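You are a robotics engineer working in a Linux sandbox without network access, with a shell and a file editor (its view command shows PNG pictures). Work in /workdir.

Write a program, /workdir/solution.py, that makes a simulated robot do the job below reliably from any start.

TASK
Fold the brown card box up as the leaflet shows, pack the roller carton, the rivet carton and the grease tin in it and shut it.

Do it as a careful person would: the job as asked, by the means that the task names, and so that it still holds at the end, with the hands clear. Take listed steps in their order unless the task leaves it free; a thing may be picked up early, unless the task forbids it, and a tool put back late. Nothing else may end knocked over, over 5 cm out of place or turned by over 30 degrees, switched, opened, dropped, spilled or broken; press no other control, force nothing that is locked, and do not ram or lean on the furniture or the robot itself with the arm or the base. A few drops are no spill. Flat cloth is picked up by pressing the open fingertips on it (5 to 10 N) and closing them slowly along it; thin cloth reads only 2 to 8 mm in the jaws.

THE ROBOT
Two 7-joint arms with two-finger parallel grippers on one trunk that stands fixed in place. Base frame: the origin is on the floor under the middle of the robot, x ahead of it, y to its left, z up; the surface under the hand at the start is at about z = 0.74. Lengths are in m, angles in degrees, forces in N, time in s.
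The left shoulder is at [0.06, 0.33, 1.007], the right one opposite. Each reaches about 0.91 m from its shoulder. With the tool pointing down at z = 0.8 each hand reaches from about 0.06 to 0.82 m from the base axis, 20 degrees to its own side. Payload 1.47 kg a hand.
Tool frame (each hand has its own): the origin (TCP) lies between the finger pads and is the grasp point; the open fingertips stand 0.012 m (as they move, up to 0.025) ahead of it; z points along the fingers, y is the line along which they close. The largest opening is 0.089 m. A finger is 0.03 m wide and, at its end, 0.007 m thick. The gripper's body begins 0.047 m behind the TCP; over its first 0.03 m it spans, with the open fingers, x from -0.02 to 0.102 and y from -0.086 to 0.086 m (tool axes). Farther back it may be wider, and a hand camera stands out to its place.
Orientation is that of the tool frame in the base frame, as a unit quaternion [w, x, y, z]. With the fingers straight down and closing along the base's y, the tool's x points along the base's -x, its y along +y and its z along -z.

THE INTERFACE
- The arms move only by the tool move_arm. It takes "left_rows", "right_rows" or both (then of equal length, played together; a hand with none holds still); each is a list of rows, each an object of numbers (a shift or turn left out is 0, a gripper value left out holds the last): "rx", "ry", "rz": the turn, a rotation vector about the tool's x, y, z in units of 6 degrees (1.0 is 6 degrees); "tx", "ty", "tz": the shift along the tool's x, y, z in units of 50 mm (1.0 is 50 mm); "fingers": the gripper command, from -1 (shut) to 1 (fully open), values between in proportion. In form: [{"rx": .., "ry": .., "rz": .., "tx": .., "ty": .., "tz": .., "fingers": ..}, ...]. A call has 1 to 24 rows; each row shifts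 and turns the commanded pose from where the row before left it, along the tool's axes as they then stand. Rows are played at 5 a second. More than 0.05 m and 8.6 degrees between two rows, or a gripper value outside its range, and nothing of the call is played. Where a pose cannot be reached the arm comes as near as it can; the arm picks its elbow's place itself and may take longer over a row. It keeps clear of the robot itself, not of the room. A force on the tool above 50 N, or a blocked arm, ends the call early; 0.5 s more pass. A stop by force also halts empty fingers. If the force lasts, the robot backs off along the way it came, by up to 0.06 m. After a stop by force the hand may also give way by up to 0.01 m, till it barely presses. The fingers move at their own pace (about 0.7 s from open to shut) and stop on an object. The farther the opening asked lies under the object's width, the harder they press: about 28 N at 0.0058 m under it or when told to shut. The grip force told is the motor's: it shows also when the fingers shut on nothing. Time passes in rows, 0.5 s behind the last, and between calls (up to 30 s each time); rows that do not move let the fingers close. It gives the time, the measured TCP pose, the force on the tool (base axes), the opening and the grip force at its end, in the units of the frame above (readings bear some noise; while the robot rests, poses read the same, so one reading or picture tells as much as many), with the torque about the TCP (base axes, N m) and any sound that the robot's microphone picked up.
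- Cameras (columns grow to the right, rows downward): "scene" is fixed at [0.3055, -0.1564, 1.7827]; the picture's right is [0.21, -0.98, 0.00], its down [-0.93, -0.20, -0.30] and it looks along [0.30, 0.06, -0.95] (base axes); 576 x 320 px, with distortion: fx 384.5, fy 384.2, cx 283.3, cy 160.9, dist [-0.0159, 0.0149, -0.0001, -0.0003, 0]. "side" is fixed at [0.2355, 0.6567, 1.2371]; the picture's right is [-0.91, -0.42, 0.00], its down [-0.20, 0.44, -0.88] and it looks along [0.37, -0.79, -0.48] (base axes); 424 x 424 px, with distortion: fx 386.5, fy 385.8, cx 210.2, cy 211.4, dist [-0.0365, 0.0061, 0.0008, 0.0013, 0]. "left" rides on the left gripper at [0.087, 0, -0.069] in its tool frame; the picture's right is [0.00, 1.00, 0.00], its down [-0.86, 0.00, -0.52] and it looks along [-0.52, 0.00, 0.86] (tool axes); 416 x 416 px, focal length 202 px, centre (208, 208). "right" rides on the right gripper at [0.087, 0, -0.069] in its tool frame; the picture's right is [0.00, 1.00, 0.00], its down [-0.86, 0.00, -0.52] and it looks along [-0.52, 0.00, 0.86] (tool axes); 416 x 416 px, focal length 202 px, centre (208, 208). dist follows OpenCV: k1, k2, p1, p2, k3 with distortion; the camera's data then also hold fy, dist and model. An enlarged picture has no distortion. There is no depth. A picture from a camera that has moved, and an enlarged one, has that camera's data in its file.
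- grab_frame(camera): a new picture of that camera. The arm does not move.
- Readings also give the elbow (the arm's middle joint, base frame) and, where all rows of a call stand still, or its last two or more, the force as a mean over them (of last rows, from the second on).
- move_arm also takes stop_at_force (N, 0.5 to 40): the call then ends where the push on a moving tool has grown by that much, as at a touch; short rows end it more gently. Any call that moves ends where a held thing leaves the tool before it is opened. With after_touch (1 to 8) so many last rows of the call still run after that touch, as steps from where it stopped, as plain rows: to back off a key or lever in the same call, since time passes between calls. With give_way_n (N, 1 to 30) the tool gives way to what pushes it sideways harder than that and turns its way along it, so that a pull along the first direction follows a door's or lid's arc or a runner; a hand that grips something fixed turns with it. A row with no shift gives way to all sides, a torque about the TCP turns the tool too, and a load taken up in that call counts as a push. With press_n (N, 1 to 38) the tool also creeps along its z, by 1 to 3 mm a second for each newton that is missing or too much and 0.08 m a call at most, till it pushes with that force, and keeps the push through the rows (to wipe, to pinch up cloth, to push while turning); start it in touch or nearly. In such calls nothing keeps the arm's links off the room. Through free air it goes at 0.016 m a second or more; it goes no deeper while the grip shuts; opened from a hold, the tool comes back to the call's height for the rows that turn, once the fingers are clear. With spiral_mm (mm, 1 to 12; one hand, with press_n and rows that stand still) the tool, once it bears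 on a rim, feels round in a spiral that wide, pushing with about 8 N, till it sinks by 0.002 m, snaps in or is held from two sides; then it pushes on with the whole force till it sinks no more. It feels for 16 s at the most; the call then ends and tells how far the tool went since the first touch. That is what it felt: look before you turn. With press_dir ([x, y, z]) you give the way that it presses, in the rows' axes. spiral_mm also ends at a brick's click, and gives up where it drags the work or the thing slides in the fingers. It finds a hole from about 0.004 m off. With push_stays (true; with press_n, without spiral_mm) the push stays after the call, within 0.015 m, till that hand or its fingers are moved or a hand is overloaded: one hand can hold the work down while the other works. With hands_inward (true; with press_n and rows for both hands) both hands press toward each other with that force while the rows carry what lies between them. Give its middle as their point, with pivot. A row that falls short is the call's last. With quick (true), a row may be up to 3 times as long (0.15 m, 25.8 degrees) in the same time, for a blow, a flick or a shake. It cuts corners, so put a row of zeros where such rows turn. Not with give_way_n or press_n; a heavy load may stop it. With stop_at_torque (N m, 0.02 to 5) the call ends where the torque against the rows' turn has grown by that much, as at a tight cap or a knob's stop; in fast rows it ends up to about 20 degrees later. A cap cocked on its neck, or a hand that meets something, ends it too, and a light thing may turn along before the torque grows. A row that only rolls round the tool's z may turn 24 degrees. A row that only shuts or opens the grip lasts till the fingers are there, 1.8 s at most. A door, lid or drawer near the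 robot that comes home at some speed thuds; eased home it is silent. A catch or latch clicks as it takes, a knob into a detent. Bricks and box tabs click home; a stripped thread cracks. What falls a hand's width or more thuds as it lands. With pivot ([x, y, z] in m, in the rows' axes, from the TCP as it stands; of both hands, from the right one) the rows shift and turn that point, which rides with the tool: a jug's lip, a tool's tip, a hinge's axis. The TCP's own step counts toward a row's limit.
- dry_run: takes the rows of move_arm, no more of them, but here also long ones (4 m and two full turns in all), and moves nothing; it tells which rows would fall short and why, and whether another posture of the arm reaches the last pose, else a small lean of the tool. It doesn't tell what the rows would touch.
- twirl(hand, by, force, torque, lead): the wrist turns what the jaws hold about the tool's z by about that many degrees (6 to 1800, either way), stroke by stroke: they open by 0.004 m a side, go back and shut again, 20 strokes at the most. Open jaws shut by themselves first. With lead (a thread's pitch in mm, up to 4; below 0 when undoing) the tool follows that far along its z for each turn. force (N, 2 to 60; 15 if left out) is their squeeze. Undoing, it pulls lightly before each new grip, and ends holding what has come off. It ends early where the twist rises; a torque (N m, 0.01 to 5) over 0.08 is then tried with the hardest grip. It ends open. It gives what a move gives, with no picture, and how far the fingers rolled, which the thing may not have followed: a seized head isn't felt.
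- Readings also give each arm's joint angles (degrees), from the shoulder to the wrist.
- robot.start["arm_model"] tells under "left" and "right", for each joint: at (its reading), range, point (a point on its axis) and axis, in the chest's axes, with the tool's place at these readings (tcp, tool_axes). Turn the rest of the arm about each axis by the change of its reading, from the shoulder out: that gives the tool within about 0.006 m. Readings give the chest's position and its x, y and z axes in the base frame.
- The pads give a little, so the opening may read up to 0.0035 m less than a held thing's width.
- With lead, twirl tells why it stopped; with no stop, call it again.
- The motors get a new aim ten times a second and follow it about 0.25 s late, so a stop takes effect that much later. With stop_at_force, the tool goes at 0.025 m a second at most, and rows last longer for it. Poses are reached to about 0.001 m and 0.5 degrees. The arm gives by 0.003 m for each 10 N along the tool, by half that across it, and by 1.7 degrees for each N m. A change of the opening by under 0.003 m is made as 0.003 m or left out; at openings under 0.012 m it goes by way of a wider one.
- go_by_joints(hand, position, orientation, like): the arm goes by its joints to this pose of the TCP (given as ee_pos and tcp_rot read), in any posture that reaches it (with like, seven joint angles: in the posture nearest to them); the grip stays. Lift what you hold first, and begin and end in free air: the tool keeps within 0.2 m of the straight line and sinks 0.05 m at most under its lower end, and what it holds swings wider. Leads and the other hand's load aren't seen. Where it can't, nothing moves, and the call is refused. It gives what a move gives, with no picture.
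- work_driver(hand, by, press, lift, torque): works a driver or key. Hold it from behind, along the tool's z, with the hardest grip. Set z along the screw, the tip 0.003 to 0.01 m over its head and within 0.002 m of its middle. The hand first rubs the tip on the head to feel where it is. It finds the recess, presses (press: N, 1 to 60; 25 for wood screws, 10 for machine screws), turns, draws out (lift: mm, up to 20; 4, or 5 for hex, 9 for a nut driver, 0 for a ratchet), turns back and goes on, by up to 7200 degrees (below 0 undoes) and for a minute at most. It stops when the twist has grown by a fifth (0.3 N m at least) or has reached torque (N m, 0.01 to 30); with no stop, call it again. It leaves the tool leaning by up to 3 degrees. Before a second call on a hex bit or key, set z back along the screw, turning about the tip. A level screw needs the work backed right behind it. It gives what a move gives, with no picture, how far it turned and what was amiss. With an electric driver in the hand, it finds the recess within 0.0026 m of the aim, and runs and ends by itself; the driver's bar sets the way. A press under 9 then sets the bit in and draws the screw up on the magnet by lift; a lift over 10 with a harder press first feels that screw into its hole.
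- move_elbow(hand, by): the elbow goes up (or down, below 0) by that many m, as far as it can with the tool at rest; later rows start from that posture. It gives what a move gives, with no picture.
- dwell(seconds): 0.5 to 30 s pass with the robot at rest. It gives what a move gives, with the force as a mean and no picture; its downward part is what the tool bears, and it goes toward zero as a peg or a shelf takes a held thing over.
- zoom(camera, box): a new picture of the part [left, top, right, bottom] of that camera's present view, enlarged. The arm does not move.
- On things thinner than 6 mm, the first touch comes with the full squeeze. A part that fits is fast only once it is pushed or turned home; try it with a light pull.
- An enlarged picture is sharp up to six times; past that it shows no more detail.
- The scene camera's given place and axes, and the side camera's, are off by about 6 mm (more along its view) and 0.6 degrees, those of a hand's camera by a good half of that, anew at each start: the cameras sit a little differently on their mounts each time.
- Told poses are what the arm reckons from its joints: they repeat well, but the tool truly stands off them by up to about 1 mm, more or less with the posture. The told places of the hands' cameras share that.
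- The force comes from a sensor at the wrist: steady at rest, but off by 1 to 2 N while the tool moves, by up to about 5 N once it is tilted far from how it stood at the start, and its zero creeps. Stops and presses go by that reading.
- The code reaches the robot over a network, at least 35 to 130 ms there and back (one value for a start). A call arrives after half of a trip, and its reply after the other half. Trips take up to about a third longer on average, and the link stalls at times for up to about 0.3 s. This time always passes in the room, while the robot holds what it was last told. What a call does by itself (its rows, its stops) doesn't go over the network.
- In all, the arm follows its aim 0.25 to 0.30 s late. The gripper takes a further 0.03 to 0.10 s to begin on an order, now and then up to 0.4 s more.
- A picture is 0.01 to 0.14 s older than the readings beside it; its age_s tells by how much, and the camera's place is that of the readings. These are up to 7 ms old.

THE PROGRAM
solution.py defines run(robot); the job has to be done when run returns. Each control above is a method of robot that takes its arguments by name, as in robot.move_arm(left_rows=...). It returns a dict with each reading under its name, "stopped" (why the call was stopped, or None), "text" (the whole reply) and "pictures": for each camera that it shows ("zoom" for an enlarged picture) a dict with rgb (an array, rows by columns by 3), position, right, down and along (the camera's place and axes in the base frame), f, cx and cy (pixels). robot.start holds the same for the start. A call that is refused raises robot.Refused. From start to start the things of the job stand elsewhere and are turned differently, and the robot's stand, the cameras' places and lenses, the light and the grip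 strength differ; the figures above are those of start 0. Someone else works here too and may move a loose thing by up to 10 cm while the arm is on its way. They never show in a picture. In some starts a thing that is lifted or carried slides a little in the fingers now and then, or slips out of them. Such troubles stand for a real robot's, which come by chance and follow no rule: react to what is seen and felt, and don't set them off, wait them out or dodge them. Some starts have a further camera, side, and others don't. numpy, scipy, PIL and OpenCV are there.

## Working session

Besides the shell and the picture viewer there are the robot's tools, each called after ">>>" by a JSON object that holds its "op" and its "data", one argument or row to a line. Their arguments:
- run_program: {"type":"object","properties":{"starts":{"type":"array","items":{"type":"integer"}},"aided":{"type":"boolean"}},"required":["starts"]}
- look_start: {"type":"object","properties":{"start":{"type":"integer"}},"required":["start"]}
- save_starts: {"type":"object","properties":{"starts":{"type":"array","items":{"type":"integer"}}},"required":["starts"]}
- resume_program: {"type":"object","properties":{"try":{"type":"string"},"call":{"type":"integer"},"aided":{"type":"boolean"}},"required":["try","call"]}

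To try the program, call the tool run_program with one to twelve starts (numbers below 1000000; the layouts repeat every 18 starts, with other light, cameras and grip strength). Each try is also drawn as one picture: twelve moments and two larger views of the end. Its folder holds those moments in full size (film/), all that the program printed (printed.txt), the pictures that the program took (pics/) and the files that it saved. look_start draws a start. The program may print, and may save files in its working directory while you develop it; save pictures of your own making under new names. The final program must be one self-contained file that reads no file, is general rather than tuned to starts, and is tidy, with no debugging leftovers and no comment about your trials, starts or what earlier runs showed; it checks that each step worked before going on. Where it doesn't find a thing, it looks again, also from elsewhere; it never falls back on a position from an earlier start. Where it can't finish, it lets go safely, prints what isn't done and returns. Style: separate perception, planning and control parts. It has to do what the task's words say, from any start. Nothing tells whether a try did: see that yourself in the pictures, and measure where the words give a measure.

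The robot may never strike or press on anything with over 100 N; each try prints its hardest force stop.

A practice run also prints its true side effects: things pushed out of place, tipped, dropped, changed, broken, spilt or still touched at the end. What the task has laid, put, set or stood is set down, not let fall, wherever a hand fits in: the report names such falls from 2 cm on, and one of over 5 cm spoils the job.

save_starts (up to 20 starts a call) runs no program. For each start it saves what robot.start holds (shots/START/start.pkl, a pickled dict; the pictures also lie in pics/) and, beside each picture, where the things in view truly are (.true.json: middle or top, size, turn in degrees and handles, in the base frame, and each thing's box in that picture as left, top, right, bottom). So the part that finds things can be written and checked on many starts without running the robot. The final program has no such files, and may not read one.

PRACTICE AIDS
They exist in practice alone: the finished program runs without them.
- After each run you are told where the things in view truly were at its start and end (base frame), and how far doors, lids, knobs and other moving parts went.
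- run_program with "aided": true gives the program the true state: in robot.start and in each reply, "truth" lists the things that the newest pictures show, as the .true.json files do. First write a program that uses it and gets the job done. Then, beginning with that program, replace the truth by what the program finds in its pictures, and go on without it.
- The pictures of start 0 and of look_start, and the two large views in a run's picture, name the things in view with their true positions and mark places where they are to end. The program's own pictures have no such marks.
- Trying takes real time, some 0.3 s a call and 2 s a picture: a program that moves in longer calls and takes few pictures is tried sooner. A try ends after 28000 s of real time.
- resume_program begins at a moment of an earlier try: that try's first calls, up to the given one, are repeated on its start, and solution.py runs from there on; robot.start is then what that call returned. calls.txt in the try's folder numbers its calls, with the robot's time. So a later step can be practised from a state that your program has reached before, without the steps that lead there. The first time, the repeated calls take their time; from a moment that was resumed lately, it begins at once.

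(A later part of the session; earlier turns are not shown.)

```bash
cd /workdir && cat src/1_base.py src/2_perception.py
```

```text
"""Folds a card box from its flat blank, packs three things in it and shuts it.

Lengths are in mm, angles in degrees, forces in N. World axes are those of the robot's base, with z = 0 on the table.
The box's own frame lies in the middle of its floor: Y points to the front wall, X to the far side.
"""
import re
from itertools import product

import cv2
import numpy as np
from scipy import ndimage
from scipy.optimize import differential_evolution, least_squares
from scipy.spatial.transform import Rotation as Rot

# ---------------------------------------------------------------------------------------------------------------------
# Geometry
# ---------------------------------------------------------------------------------------------------------------------

TABLE_TOP = np.array([0, 0, 0.74])
X, Y, Z = np.eye(3)


class Trouble(Exception):
    """A step did not go as planned."""


def vec(*values):
    return np.array(values, float)


def unit(a):
    return a / np.linalg.norm(a, axis=-1, keepdims=True)


def sind(angle):
    return np.sin(np.radians(angle))


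def cosd(angle):
    return np.cos(np.radians(angle))


def wrap(angle, period=360):
    return (angle + period / 2) % period - period / 2


def ramp(value, low, high):
    return np.clip((value - low) / (high - low), 0, 1)


def in_mm(position):
    return (np.array(position) - TABLE_TOP) * 1000


def yawed(angle):
    return Rot.from_euler('z', angle, degrees=True)


class Frame:
    """A place (or an array of places) and a heading, on the table or so far above it."""

    def __init__(self, x, y, yaw=0.0, z=0.0):
        self.x, self.y, self.yaw, self.z = x, y, yaw, z
        self.origin = np.stack([x, y, 0.0 * x + z], -1)
        self.axes = np.array([[cosd(yaw), -sind(yaw), 0], [sind(yaw), cosd(yaw), 0], [0, 0, 1]])

    def world(self, points):
        return self.origin + np.asarray(points, float) @ self.axes.T

    def local(self, points):
        return (points - self.origin) @ self.axes

    def towards(self, other, share):
        return Frame(self.x + share * (other.x - self.x), self.y + share * (other.y - self.y),
                     self.yaw + share * wrap(other.yaw - self.yaw))

    def distance(self, other):
        return np.hypot(other.x - self.x, other.y - self.y)


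class Prism:
    """A convex outline with a height."""

    def __init__(self, outline, height):
        self.corners = np.array([(x, y, height / 2) for x, y in outline], float)
        self.sides = np.roll(self.corners, -1, 0) - self.corners
        normals = unit(np.cross(self.sides, Z))
        normals *= np.sign(np.sum(normals * (self.corners - self.corners.mean(0)), 1))[:, None]
        self.normals = np.vstack([normals, Z, -Z])
        self.limits = np.r_[np.sum(normals * self.corners, 1), height, 0]
        self.vertices = np.vstack([self.corners * (1, 1, 0), self.corners * (1, 1, 2)])

    def ranges(self, axes, origin, eye, rays):
        """How far along each ray from the eye the prism is met, when it is placed so. Infinite for a miss."""
        normals = self.normals @ axes.T
        rates = normals @ rays.T + 1e-12
        ranges = (self.limits - normals @ (eye - origin))[:, None] / rates
        entry = np.where(rates < 0, ranges, 0).max(0)
        return np.where(entry < np.where(rates > 0, ranges, np.inf).min(0), entry, np.inf)


class Panel(Prism):
    """A piece of card, drawn in the flat blank, that folds up about a crease of its parent."""

    HALF = 1.5

    def __init__(self, parent, hinge, out, outline):
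        super().__init__(outline, 2 * self.HALF)
        self.parent, self.hinge, self.out = parent, vec(*hinge, self.HALF), out
        marks = [(corner + side * share + face * self.HALF * Z, unit(side))
                 for corner, side in zip(self.corners, self.sides) for face in (1, -1)
                 for count in [int(np.linalg.norm(side) // 7)] for share in (np.arange(count) + 0.5) / max(count, 1)]
        self.marks, self.tangents = map(np.array, zip(*marks))


def draw_blank():
    def both(half):
        return half + [(-x, y) for x, y in half[::-1]]

    panels = {
        'floor': Panel(None, (0, 0), Y, both([(86.6, -91.7), (86.6, 91.7)])),
        'front wall': Panel('floor', (0, 91.7), Y, both([(87.5, 91.7), (87.5, 144.6)])),
        'wall top': Panel('front wall', (0, 144.6), Y, both([(85, 144.6), (85, 151.2)])),
        'inner wall': Panel('wall top', (0, 151.2), Y, both([(83.7, 151.2), (80.8, 202.2)])),
        'back wall': Panel('floor', (0, -91.7), -Y, both([(85, -91.7), (85, -144.6)])),
        'lid': Panel('back wall', (0, -144.6), -Y, both([(82, -144.6), (82, -317.5)])),
        'flap': Panel('lid', (0, -317.5), -Y, both([(77.5, -317.5), (65.5, -363)])),
    }
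    ear = [(88.5, 88.3), (137.6, 88.3), (137.6, 128), (127.5, 148), (88.5, 148)]
    wing = [(82, -151), (97, -157.5), (109.5, -169.5), (119.5, -185), (127, -203), (127, -294), (82, -312.5)]
    tab = [(28, 202.2), (65, 202.2), (65, 205), (28, 205)]
    for side, sx in (('far', 1), ('near', -1)):
        def placed(outline, sy=1):
            return [(sx * x, sy * y) for x, y in outline]

        wall = [(86.6, -88.3), (139.6, -88.3), (139.6, 88.3), (86.6, 88.3)]
        panels[f'{side} side'] = Panel('floor', (sx * 86.6, 0), sx * X, placed(wall))
        panels[f'{side} front ear'] = Panel(f'{side} side', (0, 88.3), Y, placed(ear))
        panels[f'{side} back ear'] = Panel(f'{side} side', (0, -88.3), -Y, placed(ear, -1))
        panels[f'{side} wing'] = Panel('lid', (sx * 82, 0), sx * X, placed(wing))
        panels[f'{side} tab'] = Panel('inner wall', (0, 202.2), Y, placed(tab))
    return panels


PANELS = draw_blank()


class Box(Frame):
    """Where the box lies and how far each panel is folded."""

    def __init__(self, x, y, yaw, folds=None):
        super().__init__(x, y, yaw)
        self.folds = {name: 0.0 for name in PANELS} | (folds or {})
        self.placed = {None: (self.axes, self.origin)}
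        for name, panel in PANELS.items():
            axes, origin = self.placed[panel.parent]
            turn = cv2.Rodrigues(vec(panel.out[1], -panel.out[0], 0) * np.radians(self.folds[name]))[0]
            self.placed[name] = axes @ turn, origin + axes @ (panel.hinge - turn @ panel.hinge)

    def values(self):
        return {'x': self.x, 'y': self.y, 'yaw': self.yaw} | self.folds

    def having(self, changes):
        values = self.values() | changes
        return Box(values.pop('x'), values.pop('y'), values.pop('yaw'), values)

    def moved_to(self, frame):
        return Box(frame.x, frame.y, frame.yaw, self.folds)

    def corners(self, name):
        """The corners of a panel, in the box's frame."""
        axes, origin = self.placed[name]
        return self.local(PANELS[name].corners @ axes.T + origin)

    def marks(self, ahead=0.0):
        """Points along all edges of all panels."""
        return np.vstack([(panel.marks + ahead * panel.tangents) @ self.placed[name][0].T + self.placed[name][1]
                          for name, panel in PANELS.items()])

    def ranges(self, eye, rays):
        return np.min([panel.ranges(*self.placed[name], eye, rays) for name, panel in PANELS.items()], 0)

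    def covers(self, eye, rays):
        """Which rays from the eye meet card."""
        return np.isfinite(self.ranges(eye, rays))


class Item(Prism):
    """A thing to pack: its size, its place in the box, and the looks of its top.

    Each look gives the size and colour of a patch, the colour round it, and the least match that counts.
    """

    def __init__(self, size, berth, *looks):
        self.length, self.width, self.height = size
        self.berth, self.looks, self.round = vec(*berth), looks, self.length == self.width
        rim = np.array([(cosd(angle), sind(angle), 0) for angle in range(0, 360, 15)])
        self.rim = (rim if self.round else rim / abs(rim).max(1, keepdims=True)) * size / 2
        super().__init__((self.rim[::2] if self.round else self.rim[3::6])[:, :2], self.height)

    def within(self, x, y, length, width):
        return np.hypot(x, y) < length / 2 if self.round else (abs(x) < length / 2) & (abs(y) < width / 2)


ITEMS = {
    'roller carton': Item((80, 50, 20), (-29, -38, 3), ((71, 41), 'white', 'blue', 0.55)),
    'rivet carton': Item((60, 40, 17), (-36, 32, 3), ((52, 32), 'white', 'red', 0.45)),
    'grease tin': Item((50, 50, 17), (44, -20, 3), ((45, 45), 'yellow', 'not yellow', 0.42),
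                       ((50, 50), 'warm', 'blue', 0.46)),
}


# ---------------------------------------------------------------------------------------------------------------------
# Perception
# ---------------------------------------------------------------------------------------------------------------------

class View:
    """One picture of a hand camera, sorted into colours.

    The mount holds the camera's shift and turn off its told pose, and the arm's own error along x and y.
    """

    TABLE_COLOUR = vec(118, 143, 164)
    FREE_ROWS = 340

    def __init__(self, hand, picture, mount):
        self.hand, self.mount = hand, mount
        self.focal, self.centre = picture['f'], vec(picture['cx'], picture['cy']) - 0.5
        self.told = in_mm(picture['position']), np.array([picture[axis] for axis in ('right', 'down', 'along')])
        rgb = cv2.GaussianBlur(np.float32(picture['rgb'][:self.FREE_ROWS]), (0, 0), 0.6) + 4
        glare = ramp(rgb.min(2), 215, 240)
        table = (rgb[..., 2] > 1.12 * rgb[..., 0]) & (rgb[..., 2] > 70)
        if table.sum() > 1500:
            rgb *= np.float32(self.TABLE_COLOUR / np.median(rgb[table], 0))
        red, green, blue = cv2.split(rgb)
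        warmth, redness = np.log(red / blue), np.log(red / green)
        lit = cv2.erode(ramp(rgb.max(2), 42, 56), np.ones((3, 3), np.uint8))
        yellow = ramp(np.log(np.minimum(red, green) / blue), 0.7, 0.95)
        self.maps = {
            'lit': lit, 'contrast': red - blue, 'yellow': yellow * lit, 'not yellow': 1 - yellow,
            'card': ramp(warmth, 0.24, 0.38) * (1 - yellow) * ramp(redness, 0.6, 0.45) * lit,
            'blue': ramp(warmth, -0.06, -0.2) * ramp(green / blue, 1.05, 1.0) * lit * (1 - glare),
            'red': ramp((red + blue) / green, 2.08, 2.25) * (red > blue) * lit,
            'warm': ramp(warmth, 0.1, 0.22) * ramp(redness, 0.6, 0.45) * lit,
            'white': np.maximum(ramp(abs(warmth - 0.04), 0.26, 0.14) * ramp(blue, 85, 125), glare),
        }
        thing = lit - self.maps['card'] - self.maps['blue'] * ramp(warmth, -0.7, -0.55)
        self.maps['thing'] = cv2.medianBlur(np.float32(thing.clip(0, 1)), 5)

    def camera(self, mount=None):
        place, axes = self.told
        mount = self.mount if mount is None else mount
        return place + mount[:3] @ axes + vec(*mount[6:], 0), cv2.Rodrigues(np.radians(mount[3:6]))[0] @ axes

    def project(self, points, mount=None):
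        place, axes = self.camera(mount)
        seen = (points - place) @ axes.T
        return self.centre + self.focal * seen[..., :2] / np.maximum(seen[..., 2:], 1)

    def sample(self, name, pixels):
        u, v = np.float32(np.atleast_2d(*np.moveaxis(np.clip(pixels, -9, 999), -1, 0)))
        return cv2.remap(self.maps[name], u, v, cv2.INTER_LINEAR).reshape(pixels.shape[:-1])

    def rays(self, pixels):
        """The camera's place, and the lines of sight from there through the pixels."""
        place, axes = self.camera()
        return place, np.c_[(pixels - self.centre) / self.focal, np.ones(len(pixels))] @ axes

    def covered(self, box, pixels):
        return box.covers(*self.rays(pixels))

    def outline(self, box):
        """The marks that lie on the box's silhouette: their numbers, pixels and outward normals."""
        pixels = self.project(box.marks())
        along = self.project(box.marks(1.0)) - pixels
        marks = np.flatnonzero((self.sample('lit', pixels) > 0.5) & (np.linalg.norm(along, axis=1) > 0.1))
        normals = unit(along[marks]) @ [[0, 1], [-1, 0]]
        marks, normals = np.r_[marks, marks], np.r_[normals, -normals]
        for step, covered in ((0.35, False), (4, False), (-2, True)):
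            keep = self.covered(box, pixels[marks] + step * normals) == covered
            marks, normals = marks[keep], normals[keep]
        return marks, pixels[marks], normals

    def edges(self, box, reach):
        """Where the picture shows the card's edge, within so many pixels of each mark on the silhouette."""
        marks, pixels, normals = self.outline(box)
        if not len(marks):
            return marks, pixels, normals
        steps = np.arange(-reach - 3, reach + 3.1, 0.5)
        lines = pixels[:, None] + steps[:, None] * normals[:, None]
        card, lit = self.sample('card', lines), self.sample('lit', lines)
        fall = -ndimage.gaussian_filter1d(self.sample('contrast', lines), 1.6, order=1)[:, 5:-5]
        fitting = (card[:, :-10] > 0.5) & (card[:, 10:] < 0.5) & (lit[:, 10:] > 0.5)
        fitting[:, 1:-1] &= (fall[:, 1:-1] >= fall[:, :-2]) & (fall[:, 1:-1] > fall[:, 2:]) & (fall[:, 1:-1] > 2)
        best = 1 + np.argmax((fitting * fall / (1 + (steps[5:-5] / reach) ** 2))[:, 1:-1], 1)
        rows = np.flatnonzero(fitting[np.arange(len(marks)), best])
        before, peak, after = (fall[rows, best[rows] + k] for k in (-1, 0, 1))
        offset = steps[5 + best[rows]] + 0.25 * (before - after) / (before - 2 * peak + after)
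        return marks[rows], pixels[rows] + offset[:, None] * normals[rows], normals[rows]

    def verdict(self, box):
        """How many marks on the silhouette the picture confirms, and how many it refutes."""
        _, pixels, normals = self.outline(box)
        if not len(pixels):
            return vec(0, 0)
        inside, outside = pixels - 2.5 * normals, pixels + 3.5 * normals
        spills, lacks = self.sample('card', outside) > 0.5, self.sample('blue', inside) > 0.5
        return vec(np.sum((self.sample('card', inside) > 0.5) & ~spills), np.sum(spills | lacks))

    def overlap(self, box):
        """The more of the silhouette is filled with card, and the less with anything else, the higher."""
        rows, columns = np.mgrid[:self.FREE_ROWS:4, :self.maps['card'].shape[1]:4].reshape(2, -1)
        gain = (1.6 * self.maps['card'] - 0.4 * self.maps['blue'] - 0.6 * self.maps['lit'])[rows, columns]
        return gain[self.covered(box, np.c_[columns, rows])].sum()


def grid(centre, half_x, half_y, step):
    """Points of a level grid; rows run along x and columns along y."""
    i, j = np.mgrid[-int(half_x / step):int(half_x / step) + 1, -int(half_y / step):int(half_y / step) + 1]
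    return centre + step * np.stack([i, j, 0 * i], -1)


def correlate(image, pattern):
    return cv2.filter2D(np.float32(image), -1, np.float32(pattern), borderType=cv2.BORDER_CONSTANT)


def search_box(views, box, reach, turn):
    """The rough pose of the box within reach and turn of the one given, by laying its silhouette over the table."""
    step, size = 5.0, 440
    floor, patch = grid(box.origin, reach + size, reach + size, step), grid(vec(0, 0, 0), size, size, step)
    layers = []
    for view in views:
        pixels, eye = view.project(floor), view.camera()[0]
        shape = box.covers(eye, (patch + box.origin - eye).reshape(-1, 3)).reshape(patch.shape[:2])
        pattern = ndimage.binary_dilation(shape, iterations=6) * (2.0 * shape - 1)
        layers.append((view.sample('card', pixels) - view.sample('blue', pixels), pattern))
    middle = slice(int(size / step), -int(size / step))
    best = (-np.inf, box)
    for yaw in np.arange(-turn, turn + 1, 2.5):
        spin = cv2.getRotationMatrix2D((size / step, size / step), yaw, 1)
        score = sum(correlate(seen, cv2.warpAffine(pattern, spin, pattern.shape)) for seen, pattern in layers)
        score = score[middle, middle]
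        if score.max() > best[0]:
            x, y, _ = floor[middle, middle][np.unravel_index(score.argmax(), score.shape)]
            best = score.max(), box.having({'x': x, 'y': y, 'yaw': box.yaw + yaw})
    return best[1]


def fit_box(views, box, spreads, calibrate=False):
    """Fits the values named in spreads (and the cameras' mountings) to the edges seen. Gives the box and its doubts."""
    names, hands = list(spreads), sorted({view.hand for view in views}) if calibrate else []
    start = np.r_[[box.values()[name] for name in names], np.zeros(8 * len(hands))]
    spread = np.r_[list(spreads.values()), [4, 4, 4, 0.5, 0.5, 0.5, 1, 1] * len(hands)]

    def unpack(values):
        return box.having(dict(zip(names, values))), dict(zip(hands, values[len(names):].reshape(-1, 8)))

    def misses(values):
        trial, mounts = unpack(values)
        marks = trial.marks()
        return np.concatenate([np.sum((view.project(marks[numbers], mounts.get(view.hand)) - pixels) * normals, 1)
                               for view, (numbers, pixels, normals) in zip(views, edges)])

    values = start.copy()
    for reach in (12, 8, 4, 2.5, 2.5):
        edges = [view.edges(unpack(values)[0], reach) for view in views]
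        miss = misses(values)
        slopes = np.array([misses(values + 0.05 * step) - miss for step in np.eye(len(values))]) / 0.05
        change = 0 * values
        for _ in range(5):
            weighted = slopes / (1 + ((miss + change @ slopes) / (0.25 * reach)) ** 2)
            doubt = np.linalg.inv(weighted @ slopes.T + np.diag(spread ** -2.0))
            change = doubt @ ((start - values) / spread ** 2 - weighted @ miss)
        values += change
        for view in views:
            view.mount = unpack(values)[1].get(view.hand, view.mount)
    return unpack(values)[0], dict(zip(names, np.sqrt(np.diag(doubt))))


def shows(views, box):
    """Whether the pictures bear out this state of the box."""
    confirmed, refuted = sum(view.verdict(box) for view in views)
    return confirmed > 20 and refuted < 0.15 * confirmed


def refutes(view, box):
    confirmed, refuted = view.verdict(box)
    return refuted > 5 + 0.15 * confirmed


def track_box(views, guesses, creases=()):
    """The box as the pictures show it, starting from guesses. The creases named may be folded less than guessed."""
    def overlap(box):
        return sum(view.overlap(box) for view in views)

    def settled(guess):
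        spreads = {name: 3 for name, angle in guess.folds.items() if angle} | {'x': 20, 'y': 20, 'yaw': 6}
        box = fit_box(views, guess, spreads)[0]
        for name in creases:
            angle, most = guess.folds[name], max(other.folds[name] for other in guesses) + 15
            trials = [box.having({name: other}) for other in np.arange(angle % 10 - 60, most, 10)]
            box = max(trials, key=lambda trial: overlap(trial) - 0.15 * abs(trial.folds[name] - angle))
        return fit_box(views, box, spreads | {name: 10 for name in creases})[0]

    found = settled(max(guesses, key=overlap))
    if not shows(views, found):
        found = max([found] + [settled(search_box(views, guess, 140, 30)) for guess in guesses], key=overlap)
    return found


def match_item(view, item, look, centre, reach, step):
    """The best match for a look of the item within reach of the centre: how good it is (1 counts) and its frame."""
    size, colour, surround, least = look
    tops = grid(centre + item.height * Z, reach + 50, reach + 50, step)
    patch, rim = (view.sample(name, view.project(tops)) for name in (colour, surround))
    offsets = grid(vec(0, 0, 0), 50, 50, step)
    best = (0, None)
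    for yaw in np.arange(0, 1 if item.round else 180, 2 * step):
        x, y, _ = np.moveaxis(Frame(0, 0, yaw).local(offsets), -1, 0)
        inner = item.within(x, y, *size)
        ring = item.within(x, y, *np.add(size, 9)) & ~inner
        score = correlate(patch, inner / inner.sum()) ** 2 * correlate(rim, ring / ring.sum()) / least
        if score.max() > best[0]:
            best = score.max(), Frame(*tops[np.unravel_index(score.argmax(), score.shape)][:2], yaw, centre[2])
    return best


def find_item(views, item, centre, reach, known=False):
    """The item's frame if it is seen within reach of the centre, else None.

    If that is where it was known to lie, a fainter match counts there.
    """
    def merit(match):
        score, frame = match
        return score * (1.5 if known and frame and np.hypot(frame.x - centre[0], frame.y - centre[1]) < 6 else 1)

    matches = [(0, None)]
    for view in views:
        for look in item.looks:
            score, frame = match_item(view, item, look, centre, reach, 3.0)
            if score > 0.5:
                matches.append(match_item(view, item, look, frame.origin, 5, 1.0))
    best = max(matches, key=merit)
    dev_print('      item 0 %.2f' % best[0], item.length, best[1] and vec(best[1].x, best[1].y, best[1].yaw))  #dev
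    return best[1] if merit(best) >= 1 else None


def fills_place(view, item, frame):
    """Whether the place of the item's top shows something that is neither table nor card, as it does under glare."""
    pixels = view.project(frame.world(0.6 * item.rim + item.height * Z))
    return np.mean(view.sample('thing', pixels)) > 0.7


def find_fallen(views, item, near, table, box, others):
    """The axes and middle of an item that lies any way up near a place, by its silhouette. None if it is not there."""
    def evidence(view, points):
        pixels = view.project(points.reshape(-1, 3))
        eye, rays = view.rays(pixels)
        gain = 2 * view.sample('thing', pixels) - view.sample('lit', pixels)
        gain *= table.slack(eye - rays * eye[2] / np.minimum(rays[:, 2:], -0.1)) > 0
        for other, frame in others:
            gain *= np.isinf(other.ranges(frame.axes, frame.origin, eye, rays))
        return eye, rays, gain, box.ranges(eye, rays)

    def placed(values):
        """From the middle's x and y, the height of the lowest point, and three angles."""
        axes = Rot.from_euler('ZXZ', values[3:], degrees=True).as_matrix()
        return axes, values[:3] + np.ptp(item.vertices @ axes[2]) / 2 * Z

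    def gains(values):
        axes, middle = placed(values)
        origin = middle - item.height / 2 * axes[:, 2]
        return np.concatenate([gain[item.ranges(axes, origin, eye, rays) < card] for eye, rays, gain, card in sights])

    points = grid(vec(near.x, near.y, 20), 150, 150, 5)
    rough = sum(evidence(view, points)[2].clip(-0.3) for view in views).reshape(points.shape[:2])
    x, y, _ = centre = points[np.unravel_index(ndimage.gaussian_filter(rough, 3).argmax(), rough.shape)]
    sights = [evidence(view, grid(centre, 80, 80, 3)) for view in views]
    bounds = [(x - 30, x + 30), (y - 30, y + 30), (0, 58), (0, 360), (0, 90), (0, 180)]
    best = differential_evolution(lambda values: values[2] - gains(values).sum(), bounds, popsize=15, maxiter=100,
                                  tol=0.002, polish=False, seed=0).x
    found = gains(best)
    dev_print('      fallen', centre, best, len(found), '%.2f' % (found.sum() / max(1, abs(found).sum())))  #dev
    return placed(best) if found.sum() > 100 + 0.3 * abs(found).sum() else None


class Table:
    """The blue top on which the box lies: its front edge, its ends, and how far back it is free."""

    STEP = 4.0

    def __init__(self, views, box):
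        floor = grid(box.origin, 500, 800, self.STEP)
        blue = np.max([view.sample('blue', view.project(floor)) for view in views], 0) > 0.6
        under = box.covers(box.origin + 1e5 * Z, (floor - box.origin - 1e5 * Z).reshape(-1, 3)).reshape(blue.shape)
        parts, _ = ndimage.label(ndimage.binary_opening(blue, iterations=2))
        beside = parts[ndimage.binary_dilation(under, iterations=6)]
        top = np.isin(parts, beside[beside > 0])
        columns = np.flatnonzero(top.sum(0) > 6)
        if len(columns) < 50:
            raise Trouble('the table is not in view')
        xs, self.ys = floor[:, 0, 0], floor[0, columns, 1]
        self.front = np.percentile(xs[top[:, columns].argmax(0)], 15) - self.STEP / 2
        self.depths = ndimage.median_filter(xs[::-1][(top | under)[::-1, columns].argmax(0)], 9)
        self.right, self.left = self.ys[0], self.ys[-1]
        self.open_to = np.percentile(self.depths, 25) - 85

    def back(self, y):
        """The x at which something tall (the leaflet, the wall) begins."""
        return np.interp(y, self.ys[8:-8], self.depths[8:-8])

    def slack(self, points):
        """How far each point lies within the free top."""
        x, y = points[..., 0], points[..., 1]
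        return np.min([x - self.front, self.back(y) - x, y - self.right, self.left - y], 0)

    def gate(self, frame):
        """The frame, drawn toward the robot till a hand can turn and cross the table there."""
        return Frame(min(frame.x, self.open_to), frame.y, frame.yaw)
```

```bash
cd /workdir && cat src/3_planning.py src/4_control.py
```

```text
# ---------------------------------------------------------------------------------------------------------------------
# Planning: poses of the hands
# ---------------------------------------------------------------------------------------------------------------------

HANDS = ('left', 'right')
SIGN = {'left': 1, 'right': -1}
OTHER = {'left': 'right', 'right': 'left'}
SHOULDERS = {hand: vec(60, 330 * SIGN[hand], 267) for hand in HANDS}
NEAREST, FARTHEST = 270, 685
WRIST = 270
OPEN = 88.9
FINGERTIPS = np.array([(a * x, b * y, z) for x, y, z in ((12.5, 6, 0), (15.5, 6, -4), (8, 12.5, -10))
                       for a in (1, -1) for b in (1, -1)])


def heading(direction):
    return np.degrees(np.arctan2(direction[1], direction[0]))


def nearer_hand(frame):
    return 'left' if frame.y > 0 else 'right'


def leant(R, way, lean):
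    return Rot.from_rotvec(np.cross(Z, way) * np.radians(lean)) * R


def tool(camera, way=X, lean=0):
    """Fingers down, the camera on the side given, the wrist leaning the way given."""
    return leant(Rot.from_matrix(np.array([camera, np.cross(camera, Z), -Z]).T), way, lean)


def aslant(hand, lean):
    """Camera and wrist toward the hand's own side, which leaves room for the other hand."""
    return tool(SIGN[hand] * Y, SIGN[hand] * Y, lean)


def eased(hand, frame, tip, R):
    """The orientation, leant toward the shoulder where the arm would else be overstretched."""
    back = frame.local(SHOULDERS[hand]) - (tip - WRIST * R.apply(Z))
    excess = max(0, np.linalg.norm(back) - FARTHEST)
    return leant(R, unit(back * [1, 1, 0]), min(30, np.degrees(excess / WRIST)))


def tip_ahead(width):
    """How far the fingertips stand ahead of the TCP."""
    return np.sqrt(55 ** 2 - (35.465 - (OPEN - width) / 2) ** 2) - 29.9


def lowest(R):
    return R.apply(FINGERTIPS)[:, 2].min()


def pose_in(frame, tip, R, width=0.0, across=0.0):
    """The pose that puts the fingertips (or the point so far across from their middle) at a place in the frame."""
    return frame.world(np.asarray(tip, float) - R.apply([0, across, tip_ahead(width)])), yawed(frame.yaw) * R, width


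def spoke(out, angle):
    """The direction of a panel that lay along out and is folded up by the angle."""
    return out * cosd(angle) + Z * sind(angle)


def behind(root, out, angle, length, R, depth, clear=0, fingers=FINGERTIPS):
    """Where the fingertips go to bear on the outer face of a raised panel, reaching so deep past its edge."""
    shape, along, outside = R.apply(fingers), np.cross(out, Z), spoke(out, angle - 90)
    edge = root + Panel.HALF * outside + length * spoke(out, angle)
    up = unit(np.cross(along, np.cross(R.apply(-Z), along)))
    if up @ outside < 0:
        flank = unit(out - up * (out @ up))
        tip = edge - up * (depth + (shape @ up).min()) - flank * (shape @ flank).min()
    else:
        tip = edge - depth * spoke(out, angle) - shape[np.argmin(shape @ outside)]
        tip -= along * ((tip - root) @ along)
    tip += out * clear
    tip[2] = max(tip[2], 2 - shape[:, 2].min())
    return tip


def lid_pose(box, angle, clear=0):
    """The right finger behind the lid, as that swings up with the back wall (to 90) and then down on the box (180)."""
    R = aslant('right', np.interp(angle, [25, 80], [25, 12]))
    root, length = (vec(0, -91.7, 1.5), 225.8) if angle < 90 else (vec(0, -91.7, 54.4), 172.9)
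    return pose_in(box, behind(root, -Y, angle, length, R, np.interp(angle, [110, 150], [25, 60]), clear), R)


# ---------------------------------------------------------------------------------------------------------------------
# Planning: where the box has to lie, and how things are carried
# ---------------------------------------------------------------------------------------------------------------------

def on_table(*points):
    return np.array([(x, y, 0) for x, y in points], float)


def block(xs, ys, zs=(-99, 99)):
    return np.array([(min(values), max(values)) for values in (xs, ys, zs)], float).T


def clearance(points, blocks):
    """How far the points stay off the blocks."""
    low, high = np.moveaxis(np.asarray(blocks), 1, 0)
    return np.maximum(low - points[..., None, :], points[..., None, :] - high).max(-1).min((-1, -2))


def reach_slack(table, hand, wrists):
    """By how much the wrists stay within the arm's reach and short of the shelves at the table's right end."""
    distance = np.linalg.norm((wrists - SHOULDERS[hand])[..., :2], axis=-1)
    return np.min([distance - NEAREST, FARTHEST - distance, wrists[..., 1] - table.right + 30], 0).min(-1)


class Needs:
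    """What a step asks of the box's place. All points are given in the box's frame.

    left, right: where the wrists go; room: what has to be free of items; spots: what has to be over the free table;
    edge: a point of the card's near edge, which has to lie well on the table or well over its edge.
    """

    def __init__(self, left, right, room, spots=(), edge=None):
        self.wrists = {'left': on_table(*left), 'right': on_table(*right)}
        self.room, self.edge = [room], edge
        self.spots = on_table((-50, 90), (-50, -250), *spots)

    def slack(self, table, frame):
        slacks = [reach_slack(table, hand, frame.world(self.wrists[hand])) for hand in HANDS]
        slacks.append(table.slack(frame.world(self.spots)).min(-1))
        if self.edge:
            inside = frame.world(on_table(self.edge))[..., 0, 0] - table.front
            slacks.append(np.maximum(inside - 20, -10 - inside))
        return np.min(slacks, 0)


def footprint(box):
    return [block(*box.corners(name).T[:2]) for name in PANELS]


def leeway(box, goal, needs, rim):
    """How far an item's rim stays off the box on its way to the goal, and off the room that is needed there."""
    blocks = footprint(box)
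    margin = np.minimum(4, clearance(box.local(rim), blocks) - 5)
    return np.min([clearance(goal.local(rim), needs.room)] +
                  [clearance(box.towards(goal, share).local(rim), blocks) - margin for share in (0.25, 0.5, 0.75, 1)], 0)


def plan_place(table, box, items, coming):
    """Where the box should lie for the first of the coming needs, and for as many more as can be.

    Gives that frame (None if the box lies well) and the names of the items that are in the way.
    """
    rims = {name: frame.world(ITEMS[name].rim) for name, frame in items.items() if not packed(box, name, frame)}
    if abs(box.yaw) < 12 and coming[0].slack(table, box) >= 0 and all(
            clearance(box.local(rim), coming[0].room) >= 0 for rim in rims.values()):
        return None, []
    x, y = np.mgrid[table.front + 50:table.front + 220:4, table.right + 330:table.left - 90:6].reshape(2, -1, 1)
    goals = Frame(x, y)
    slacks = np.array([needs.slack(table, goals) for needs in coming])
    leeways = {name: leeway(box, goals, coming[0], rim) for name, rim in rims.items()}
    merit = 40 * np.minimum(slacks[0], 6) + slacks[:3].min(0).clip(0, 20) - 0.1 * box.distance(goals)[:, 0]
    fitting = slacks > 6
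    for name, free in leeways.items():
        merit += np.where(free < 4, -120, np.minimum(free, 15))
        fitting &= (free < 4) | np.array([clearance(goals.local(rims[name]), needs.room) > 4 for needs in coming])
    merit += 25 * np.cumprod(fitting, 0).sum(0)
    best = merit.argmax()
    return Frame(x[best, 0], y[best, 0]), [name for name, free in leeways.items() if free[best] < 4]


def packed(box, name, frame):
    """Whether the item lies within the walls."""
    return bool(np.all(abs(box.local(frame.world(ITEMS[name].rim))) < 86))


def hand_blocks(opening):
    """Blocks round the fingers, knuckles, body and camera, in the tool's axes from the middle of the fingertips."""
    half = opening / 2
    return [block((-16, 16), (-half - 13, half + 13), (-42, 0)), block((-16, 16), (-half - 24, half + 24), (-55, -42)),
            block((-20, 20), (-half - 41, half + 41), (-100, -55)), block((-37, 37), (-51, 51), (-260, -66)),
            block((37, 110), (-30, 30), (-130, -86))]


class Grip:
    """How a hand takes an item: the frame is the item's, turned so that the camera is on its X side."""

    def __init__(self, hand, frame, span, lean, play=18):
        self.hand, self.frame, self.span, self.R = hand, frame, span, tool(X, -X, lean)
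        self.opening, self.tip = min(span + play, OPEN), (4 - lowest(self.R)) * Z

    def pose(self, frame, height):
        return pose_in(frame, self.tip + height * Z, self.R, self.span)[:2] + (None,)

    def slack(self, table, frame, obstacles):
        reach = reach_slack(table, self.hand, frame.world([self.tip - WRIST * self.R.apply(Z)]))
        return min(reach, clearance(self.R.inv().apply(frame.local(obstacles) - self.tip), hand_blocks(self.opening)))


def obstacles_for(name, table, box, items):
    """Points on the box, on the other items and on what stands at the back of the table."""
    rims = [frame.world(ITEMS[other].rim + ITEMS[other].height * Z) for other, frame in items.items() if other != name]
    ys = table.ys[::3]
    backdrop = [np.c_[table.back(ys) + 0.25 * z + deeper, ys, np.full(len(ys), z)]
                for z in range(0, 240, 30) for deeper in range(0, 150, 30)]
    return np.vstack([box.marks(), *rims, *backdrop])


def plan_grip(name, table, box, items, lengthwise=False):
    """The grip with the most room, across the item's width or, if allowed, its length. Gives it and its slack."""
    item, frame = ITEMS[name], items[name]
    obstacles = obstacles_for(name, table, box, items) - frame.z * Z
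    best = (-np.inf, None, None)
    for turn in range(0, 360, 15 if item.round else 90 if lengthwise else 180):
        turned = Frame(frame.x, frame.y, wrap(frame.yaw + turn))
        span = item.length if turn % 180 else item.width
        for hand, lean, play in product(HANDS, (0, 8, 16, 24), (18, 10)) if abs(turned.yaw) < 120 else ():
            grip = Grip(hand, turned, span, lean, play)
            slack = grip.slack(table, turned, obstacles)
            merit = (min(slack, 15) + 2 * min(slack, 3) + 0.6 * play - 0.15 * lean - 0.02 * abs(turned.yaw)
                     - 0.15 * (span - item.width) + 0.02 * SIGN[hand] * (frame.y - box.y))
            best = max(best, (merit, grip, slack), key=lambda choice: choice[0])
    return best[1:]


def plan_aside(name, grip, table, box, items, goal, needs):
    """A free place for the item, off the box's way to its goal and easy to reach. Gives the grip's frame there."""
    item, obstacles = ITEMS[name], obstacles_for(name, table, box, items)
    x, y = np.mgrid[table.front + 40:table.front + 400:10, table.right + 30:table.left:10].reshape(2, -1, 1)
    rims = Frame(x, y).world(item.rim)
    free = np.minimum(leeway(box, goal, needs, rims), clearance(box.local(rims), footprint(box)))
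    merit = np.minimum(table.slack(rims).min(-1), 15) + np.minimum(free, 30) - 0.03 * items[name].distance(Frame(x, y))[:, 0]
    next_grip = Grip(grip.hand, None, item.width, 0)
    for index in np.argsort(-merit):
        place = Frame(x[index, 0], y[index, 0])
        turned = Frame(place.x, place.y, 0 if grip.span == item.width else 90 * SIGN[grip.hand])
        if (free[index] > 6 and table.slack(rims[index]).min() > 0
                and clearance(place.local(obstacles), [block((-55, 55), (-40, 40))]) > 0
                and min(grip.slack(table, turned, obstacles), next_grip.slack(table, place, obstacles)) > 10):
            return turned
    raise Trouble(f'there is no free place for the {name}')


def plan_berth(name, grip, table, box, items):
    """The item's berth in the box or, if something lies there, the nearest free place. Gives the grip's frame there."""
    item, obstacles = ITEMS[name], obstacles_for(name, table, box, items)
    others = np.vstack([(0, 0, 999)] + [frame.world(ITEMS[other].rim * share) for other, frame in items.items()
                                        if other != name for share in (0.5, 1)])
    room = [block((-item.length / 2, item.length / 2), (-item.width / 2, item.width / 2)),
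            block((-16, 16), (-item.width / 2 - 13, item.width / 2 + 13))]
    for shift in sorted(grid(0 * X, 100, 100, 5).reshape(-1, 3), key=np.linalg.norm):
        frame = Frame(*box.world(item.berth + shift)[:2], box.yaw)
        if (np.all(abs(item.berth + shift + item.rim) < 76) and clearance(frame.local(others), room) > 2
                and (not shift.any() or grip.slack(table, frame, obstacles) > -5)):
            return frame
    raise Trouble(f'there is no room in the box for the {name}')


def plan_entry(box, start):
    """Where an item goes over the wall: away from the corners, out of which it could not be taken again."""
    return Frame(*box.world((0, 135, 0) if box.local(start.origin)[1] > 0 else (30, -135, 0))[:2], box.yaw)


def plan_topple(name, axes, middle, table, box, items):
    """The path of a fingertip that tips a standing or leaning item over by its top edge, to where there is room."""
    item, obstacles = ITEMS[name], obstacles_for(name, table, box, items)

    def room(normal):
        landing = Frame(*(middle + 45 * normal)[:2], heading(normal))
        free = clearance(landing.local(obstacles), [block((-35, 35), (-25, 25))])
        return min(free, table.slack(landing.origin) - 35, 20) + 100 * normal[2]

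    normal = max(axes[:, 2], -axes[:, 2], key=room)
    way, rim = unit(normal * (1, 1, 0)), item.corners[:, :2] @ axes[:, :2].T + middle
    top = rim[rim[:, 2] > rim[:, 2].max() - 6].mean(0) + item.height / 2 * normal
    run, height = np.ptp(rim @ way), np.ptp(rim[:, 2])
    return [top, top + (run + 0.3 * height) * way - 2 * Z, top + (run + 0.65 * height) * way - 0.22 * height * Z]


# ---------------------------------------------------------------------------------------------------------------------
# Control: the arms
# ---------------------------------------------------------------------------------------------------------------------

class Chain:
    """The joints of one arm, to ask for a posture with the elbow up and the wrist unflipped."""

    def __init__(self, start, hand):
        model, self.sign = start['arm_model'][hand], SIGN[hand]
        chest, place = np.array(start['chest axes']).T, np.array(start['chest position'])
        self.at, self.range = np.array(model['at']), np.array(model['range'])
        self.axes, self.points = np.array(model['axis']) @ chest.T, in_mm(np.array(model['point']) @ chest.T + place)
        self.tcp, self.tool = in_mm(chest @ model['tcp'] + place), chest @ np.array(model['tool_axes']).T

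    def forward(self, joints):
        p, R = self.tcp, self.tool
        turns = Rot.from_rotvec(self.axes * np.radians(joints - self.at)[:, None]).as_matrix()
        for turn, point in zip(turns[::-1], self.points[::-1]):
            p, R = point + turn @ (p - point), turn @ R
        return p, Rot.from_matrix(R)

    def posture(self, p, R):
        def miss(joints):
            q, Q = self.forward(joints)
            return np.r_[q - p, np.degrees((Q * R.inv()).as_rotvec()) * 4, joints[2] * 0.03, joints[4] * 0.02]

        azimuth, yaw = heading(p - self.points[0]), heading(R.apply(X))
        low, high = self.range[:, 0] + 6, self.range[:, 1] - 6
        seed = vec(-self.sign * azimuth, 30, 0, 110, 0, 40, wrap(self.sign * (yaw - azimuth)))
        return least_squares(miss, np.clip(seed, low + 1, high - 1), bounds=(low, high), max_nfev=40).x


class Arms:
    """Moves the arms through poses: (place of the TCP, its orientation, the opening or None to keep it)."""

    def __init__(self, robot):
        self.robot, self.reading, self.aim = robot, robot.start, {}
        robot = dev_robot(robot)  #dev
        self.chains = {hand: Chain(robot.start, hand) for hand in HANDS}
        self.zero = {hand: np.zeros(3) for hand in HANDS}
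        self.error = {hand: np.zeros(3) for hand in HANDS}
        for hand in HANDS:
            self.sync(hand)

    def pose(self, hand):
        w, x, y, z = self.reading[hand + '_tcp_rot']
        return in_mm(self.reading[hand + '_ee_pos']) + self.error[hand], Rot.from_quat([x, y, z, w])

    def sync(self, hand):
        """Takes the hand's present pose as its aim: true after a stop, and at rest in free air."""
        self.aim[hand] = self.pose(hand)

    def calibrate(self, hand, error):
        """Notes by how much the hand truly stands off its told place."""
        self.aim[hand] = (self.aim[hand][0] + error - self.error[hand], self.aim[hand][1])
        self.error[hand] = error

    def force(self, hand):
        return np.array(self.reading[hand + '_contact_force']) - self.zero[hand]

    def width(self, hand):
        return self.reading[hand + '_grip_width'] * 1000

    def tip(self, hand):
        p, R = self.pose(hand)
        return p + R.apply(Z) * tip_ahead(self.width(hand))

    def wait(self, seconds):
        self.reading = self.robot.dwell(seconds=seconds)
        dev_note(self)  #dev

    def tare(self, hand):
        """Lets the hand come to rest in free air and takes the force read there as none."""
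        self.wait(0.5)
        self.zero[hand] = np.array(self.reading[hand + '_contact_force'])

    def give(self, hand, force):
        """How far the arm yields to a force on its tool."""
        back = (SHOULDERS[hand] - self.pose(hand)[0]) * [1, 1, 0]
        reach = np.linalg.norm(back) / 1000
        axes = np.array([unit(back), np.cross(Z, unit(back)), Z])
        softness = np.array([[0.42, 0, -0.29], [0, 1.75 * reach, 0], [-0.29, 0, 1.27 * reach]])
        return axes.T @ softness @ axes @ force

    def _rows(self, hand, poses):
        (p0, R0), rows = self.aim[hand], []
        for p, R, width in poses:
            shift, turn = R0.inv().apply(p - p0) / 50, np.degrees((R0.inv() * R).as_rotvec()) / 6
            row = dict(zip(('tx', 'ty', 'tz', 'rx', 'ry', 'rz'), map(float, (*shift, *turn))))
            if width is not None:
                row['fingers'] = float(np.clip(2 * width / OPEN - 1, -1, 1))
            rows.append(row)
            p0, R0 = p, R
        return rows

    def _divide(self, paths, step):
        """Cuts the paths into equally many rows, none longer than the step."""
        at, rows = {hand: self.aim[hand] for hand in paths}, {hand: [] for hand in paths}
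        for poses in zip(*paths.values()):
            legs = {hand: (p - at[hand][0], (at[hand][1].inv() * R).as_rotvec(), width)
                    for hand, (p, R, width) in zip(paths, poses)}
            count = max(max(np.linalg.norm(shift) / step, np.degrees(np.linalg.norm(turn)) / 8)
                        for shift, turn, _ in legs.values())
            count = max(1, int(np.ceil(count - 1e-6)))
            for hand, (shift, turn, width) in legs.items():
                p, R = at[hand]
                rows[hand] += [(p + shift * share, R * Rot.from_rotvec(turn * share), width)
                               for share in np.arange(1, count + 1) / count]
                at[hand] = rows[hand][-1][:2]
        return rows

    def move(self, paths, step=40, carrying=False, **options):
        """Follows a path with each hand named. Tells whether stop_at_force ended it; any other stop is trouble."""
        while all(paths.values()):
            paths = self._divide(paths, step)
            rows = {hand + '_rows': self._rows(hand, path[:24]) for hand, path in paths.items()}
            try:
                self.reading = self.robot.move_arm(**rows, **options)
            except self.robot.Refused as refusal:
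                raise Trouble(f'a move was refused ({refusal})')
            dev_note(self)  #dev
            stopped, text = self.reading['stopped'], self.reading['text']
            for hand, path in paths.items():
                self.aim[hand] = path[:24][-1][:2]
                if stopped or 'press_n' in options or f'{hand} hand out of reach' in text:
                    self.sync(hand)
            row = re.search(r'stopped in row (\d+)', text)
            emptied = bool(stopped) and 'left the tool' in text
            if emptied and carrying:
                raise Trouble('it slipped out of the fingers')
            if stopped and not (emptied and row):
                for hand in HANDS:
                    self.sync(hand)
                if 'stop_at_force' in options:
                    return True
                raise Trouble(f'the arm was stopped ({stopped})')
            paths = {hand: path[int(row[1]) - 1 if stopped else 24:] for hand, path in paths.items()}
        return False

    def shift(self, hand, by, width=None, **options):
        p, R = self.aim[hand]
        return self.move({hand: [(p + by, R, width)]}, **options)

    def grip(self, hand, *widths):
        self.move({hand: [self.aim[hand] + (width,) for width in widths]})

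    def press(self, hand, path, way, force):
        """Follows the path while pushing the given way with the force."""
        self.move({hand: path}, press_n=float(force - self.zero[hand] @ way),
                  press_dir=self.aim[hand][1].inv().apply(way).tolist())

    def travel(self, hand, p, R, width=None):
        """Goes through free air by the joints, which keeps the posture from drifting."""
        if width is not None and abs(width - self.width(hand)) > 3:
            self.grip(hand, width)
        joints, (x, y, z, w) = self.chains[hand].posture(p, R), R.as_quat()
        position = (p - self.error[hand]) / 1000 + TABLE_TOP
        try:
            self.reading = self.robot.go_by_joints(hand=hand, position=position.tolist(), orientation=[w, x, y, z],
                                                   like=joints.tolist())
        except self.robot.Refused as refusal:
            raise Trouble(f'the {hand} hand cannot get there ({refusal})')
        dev_note(self); dev_travel(self, hand, joints)  #dev
        self.sync(hand)
        if self.reading['stopped']:
            raise Trouble(f'the {hand} hand was stopped on its way')
```

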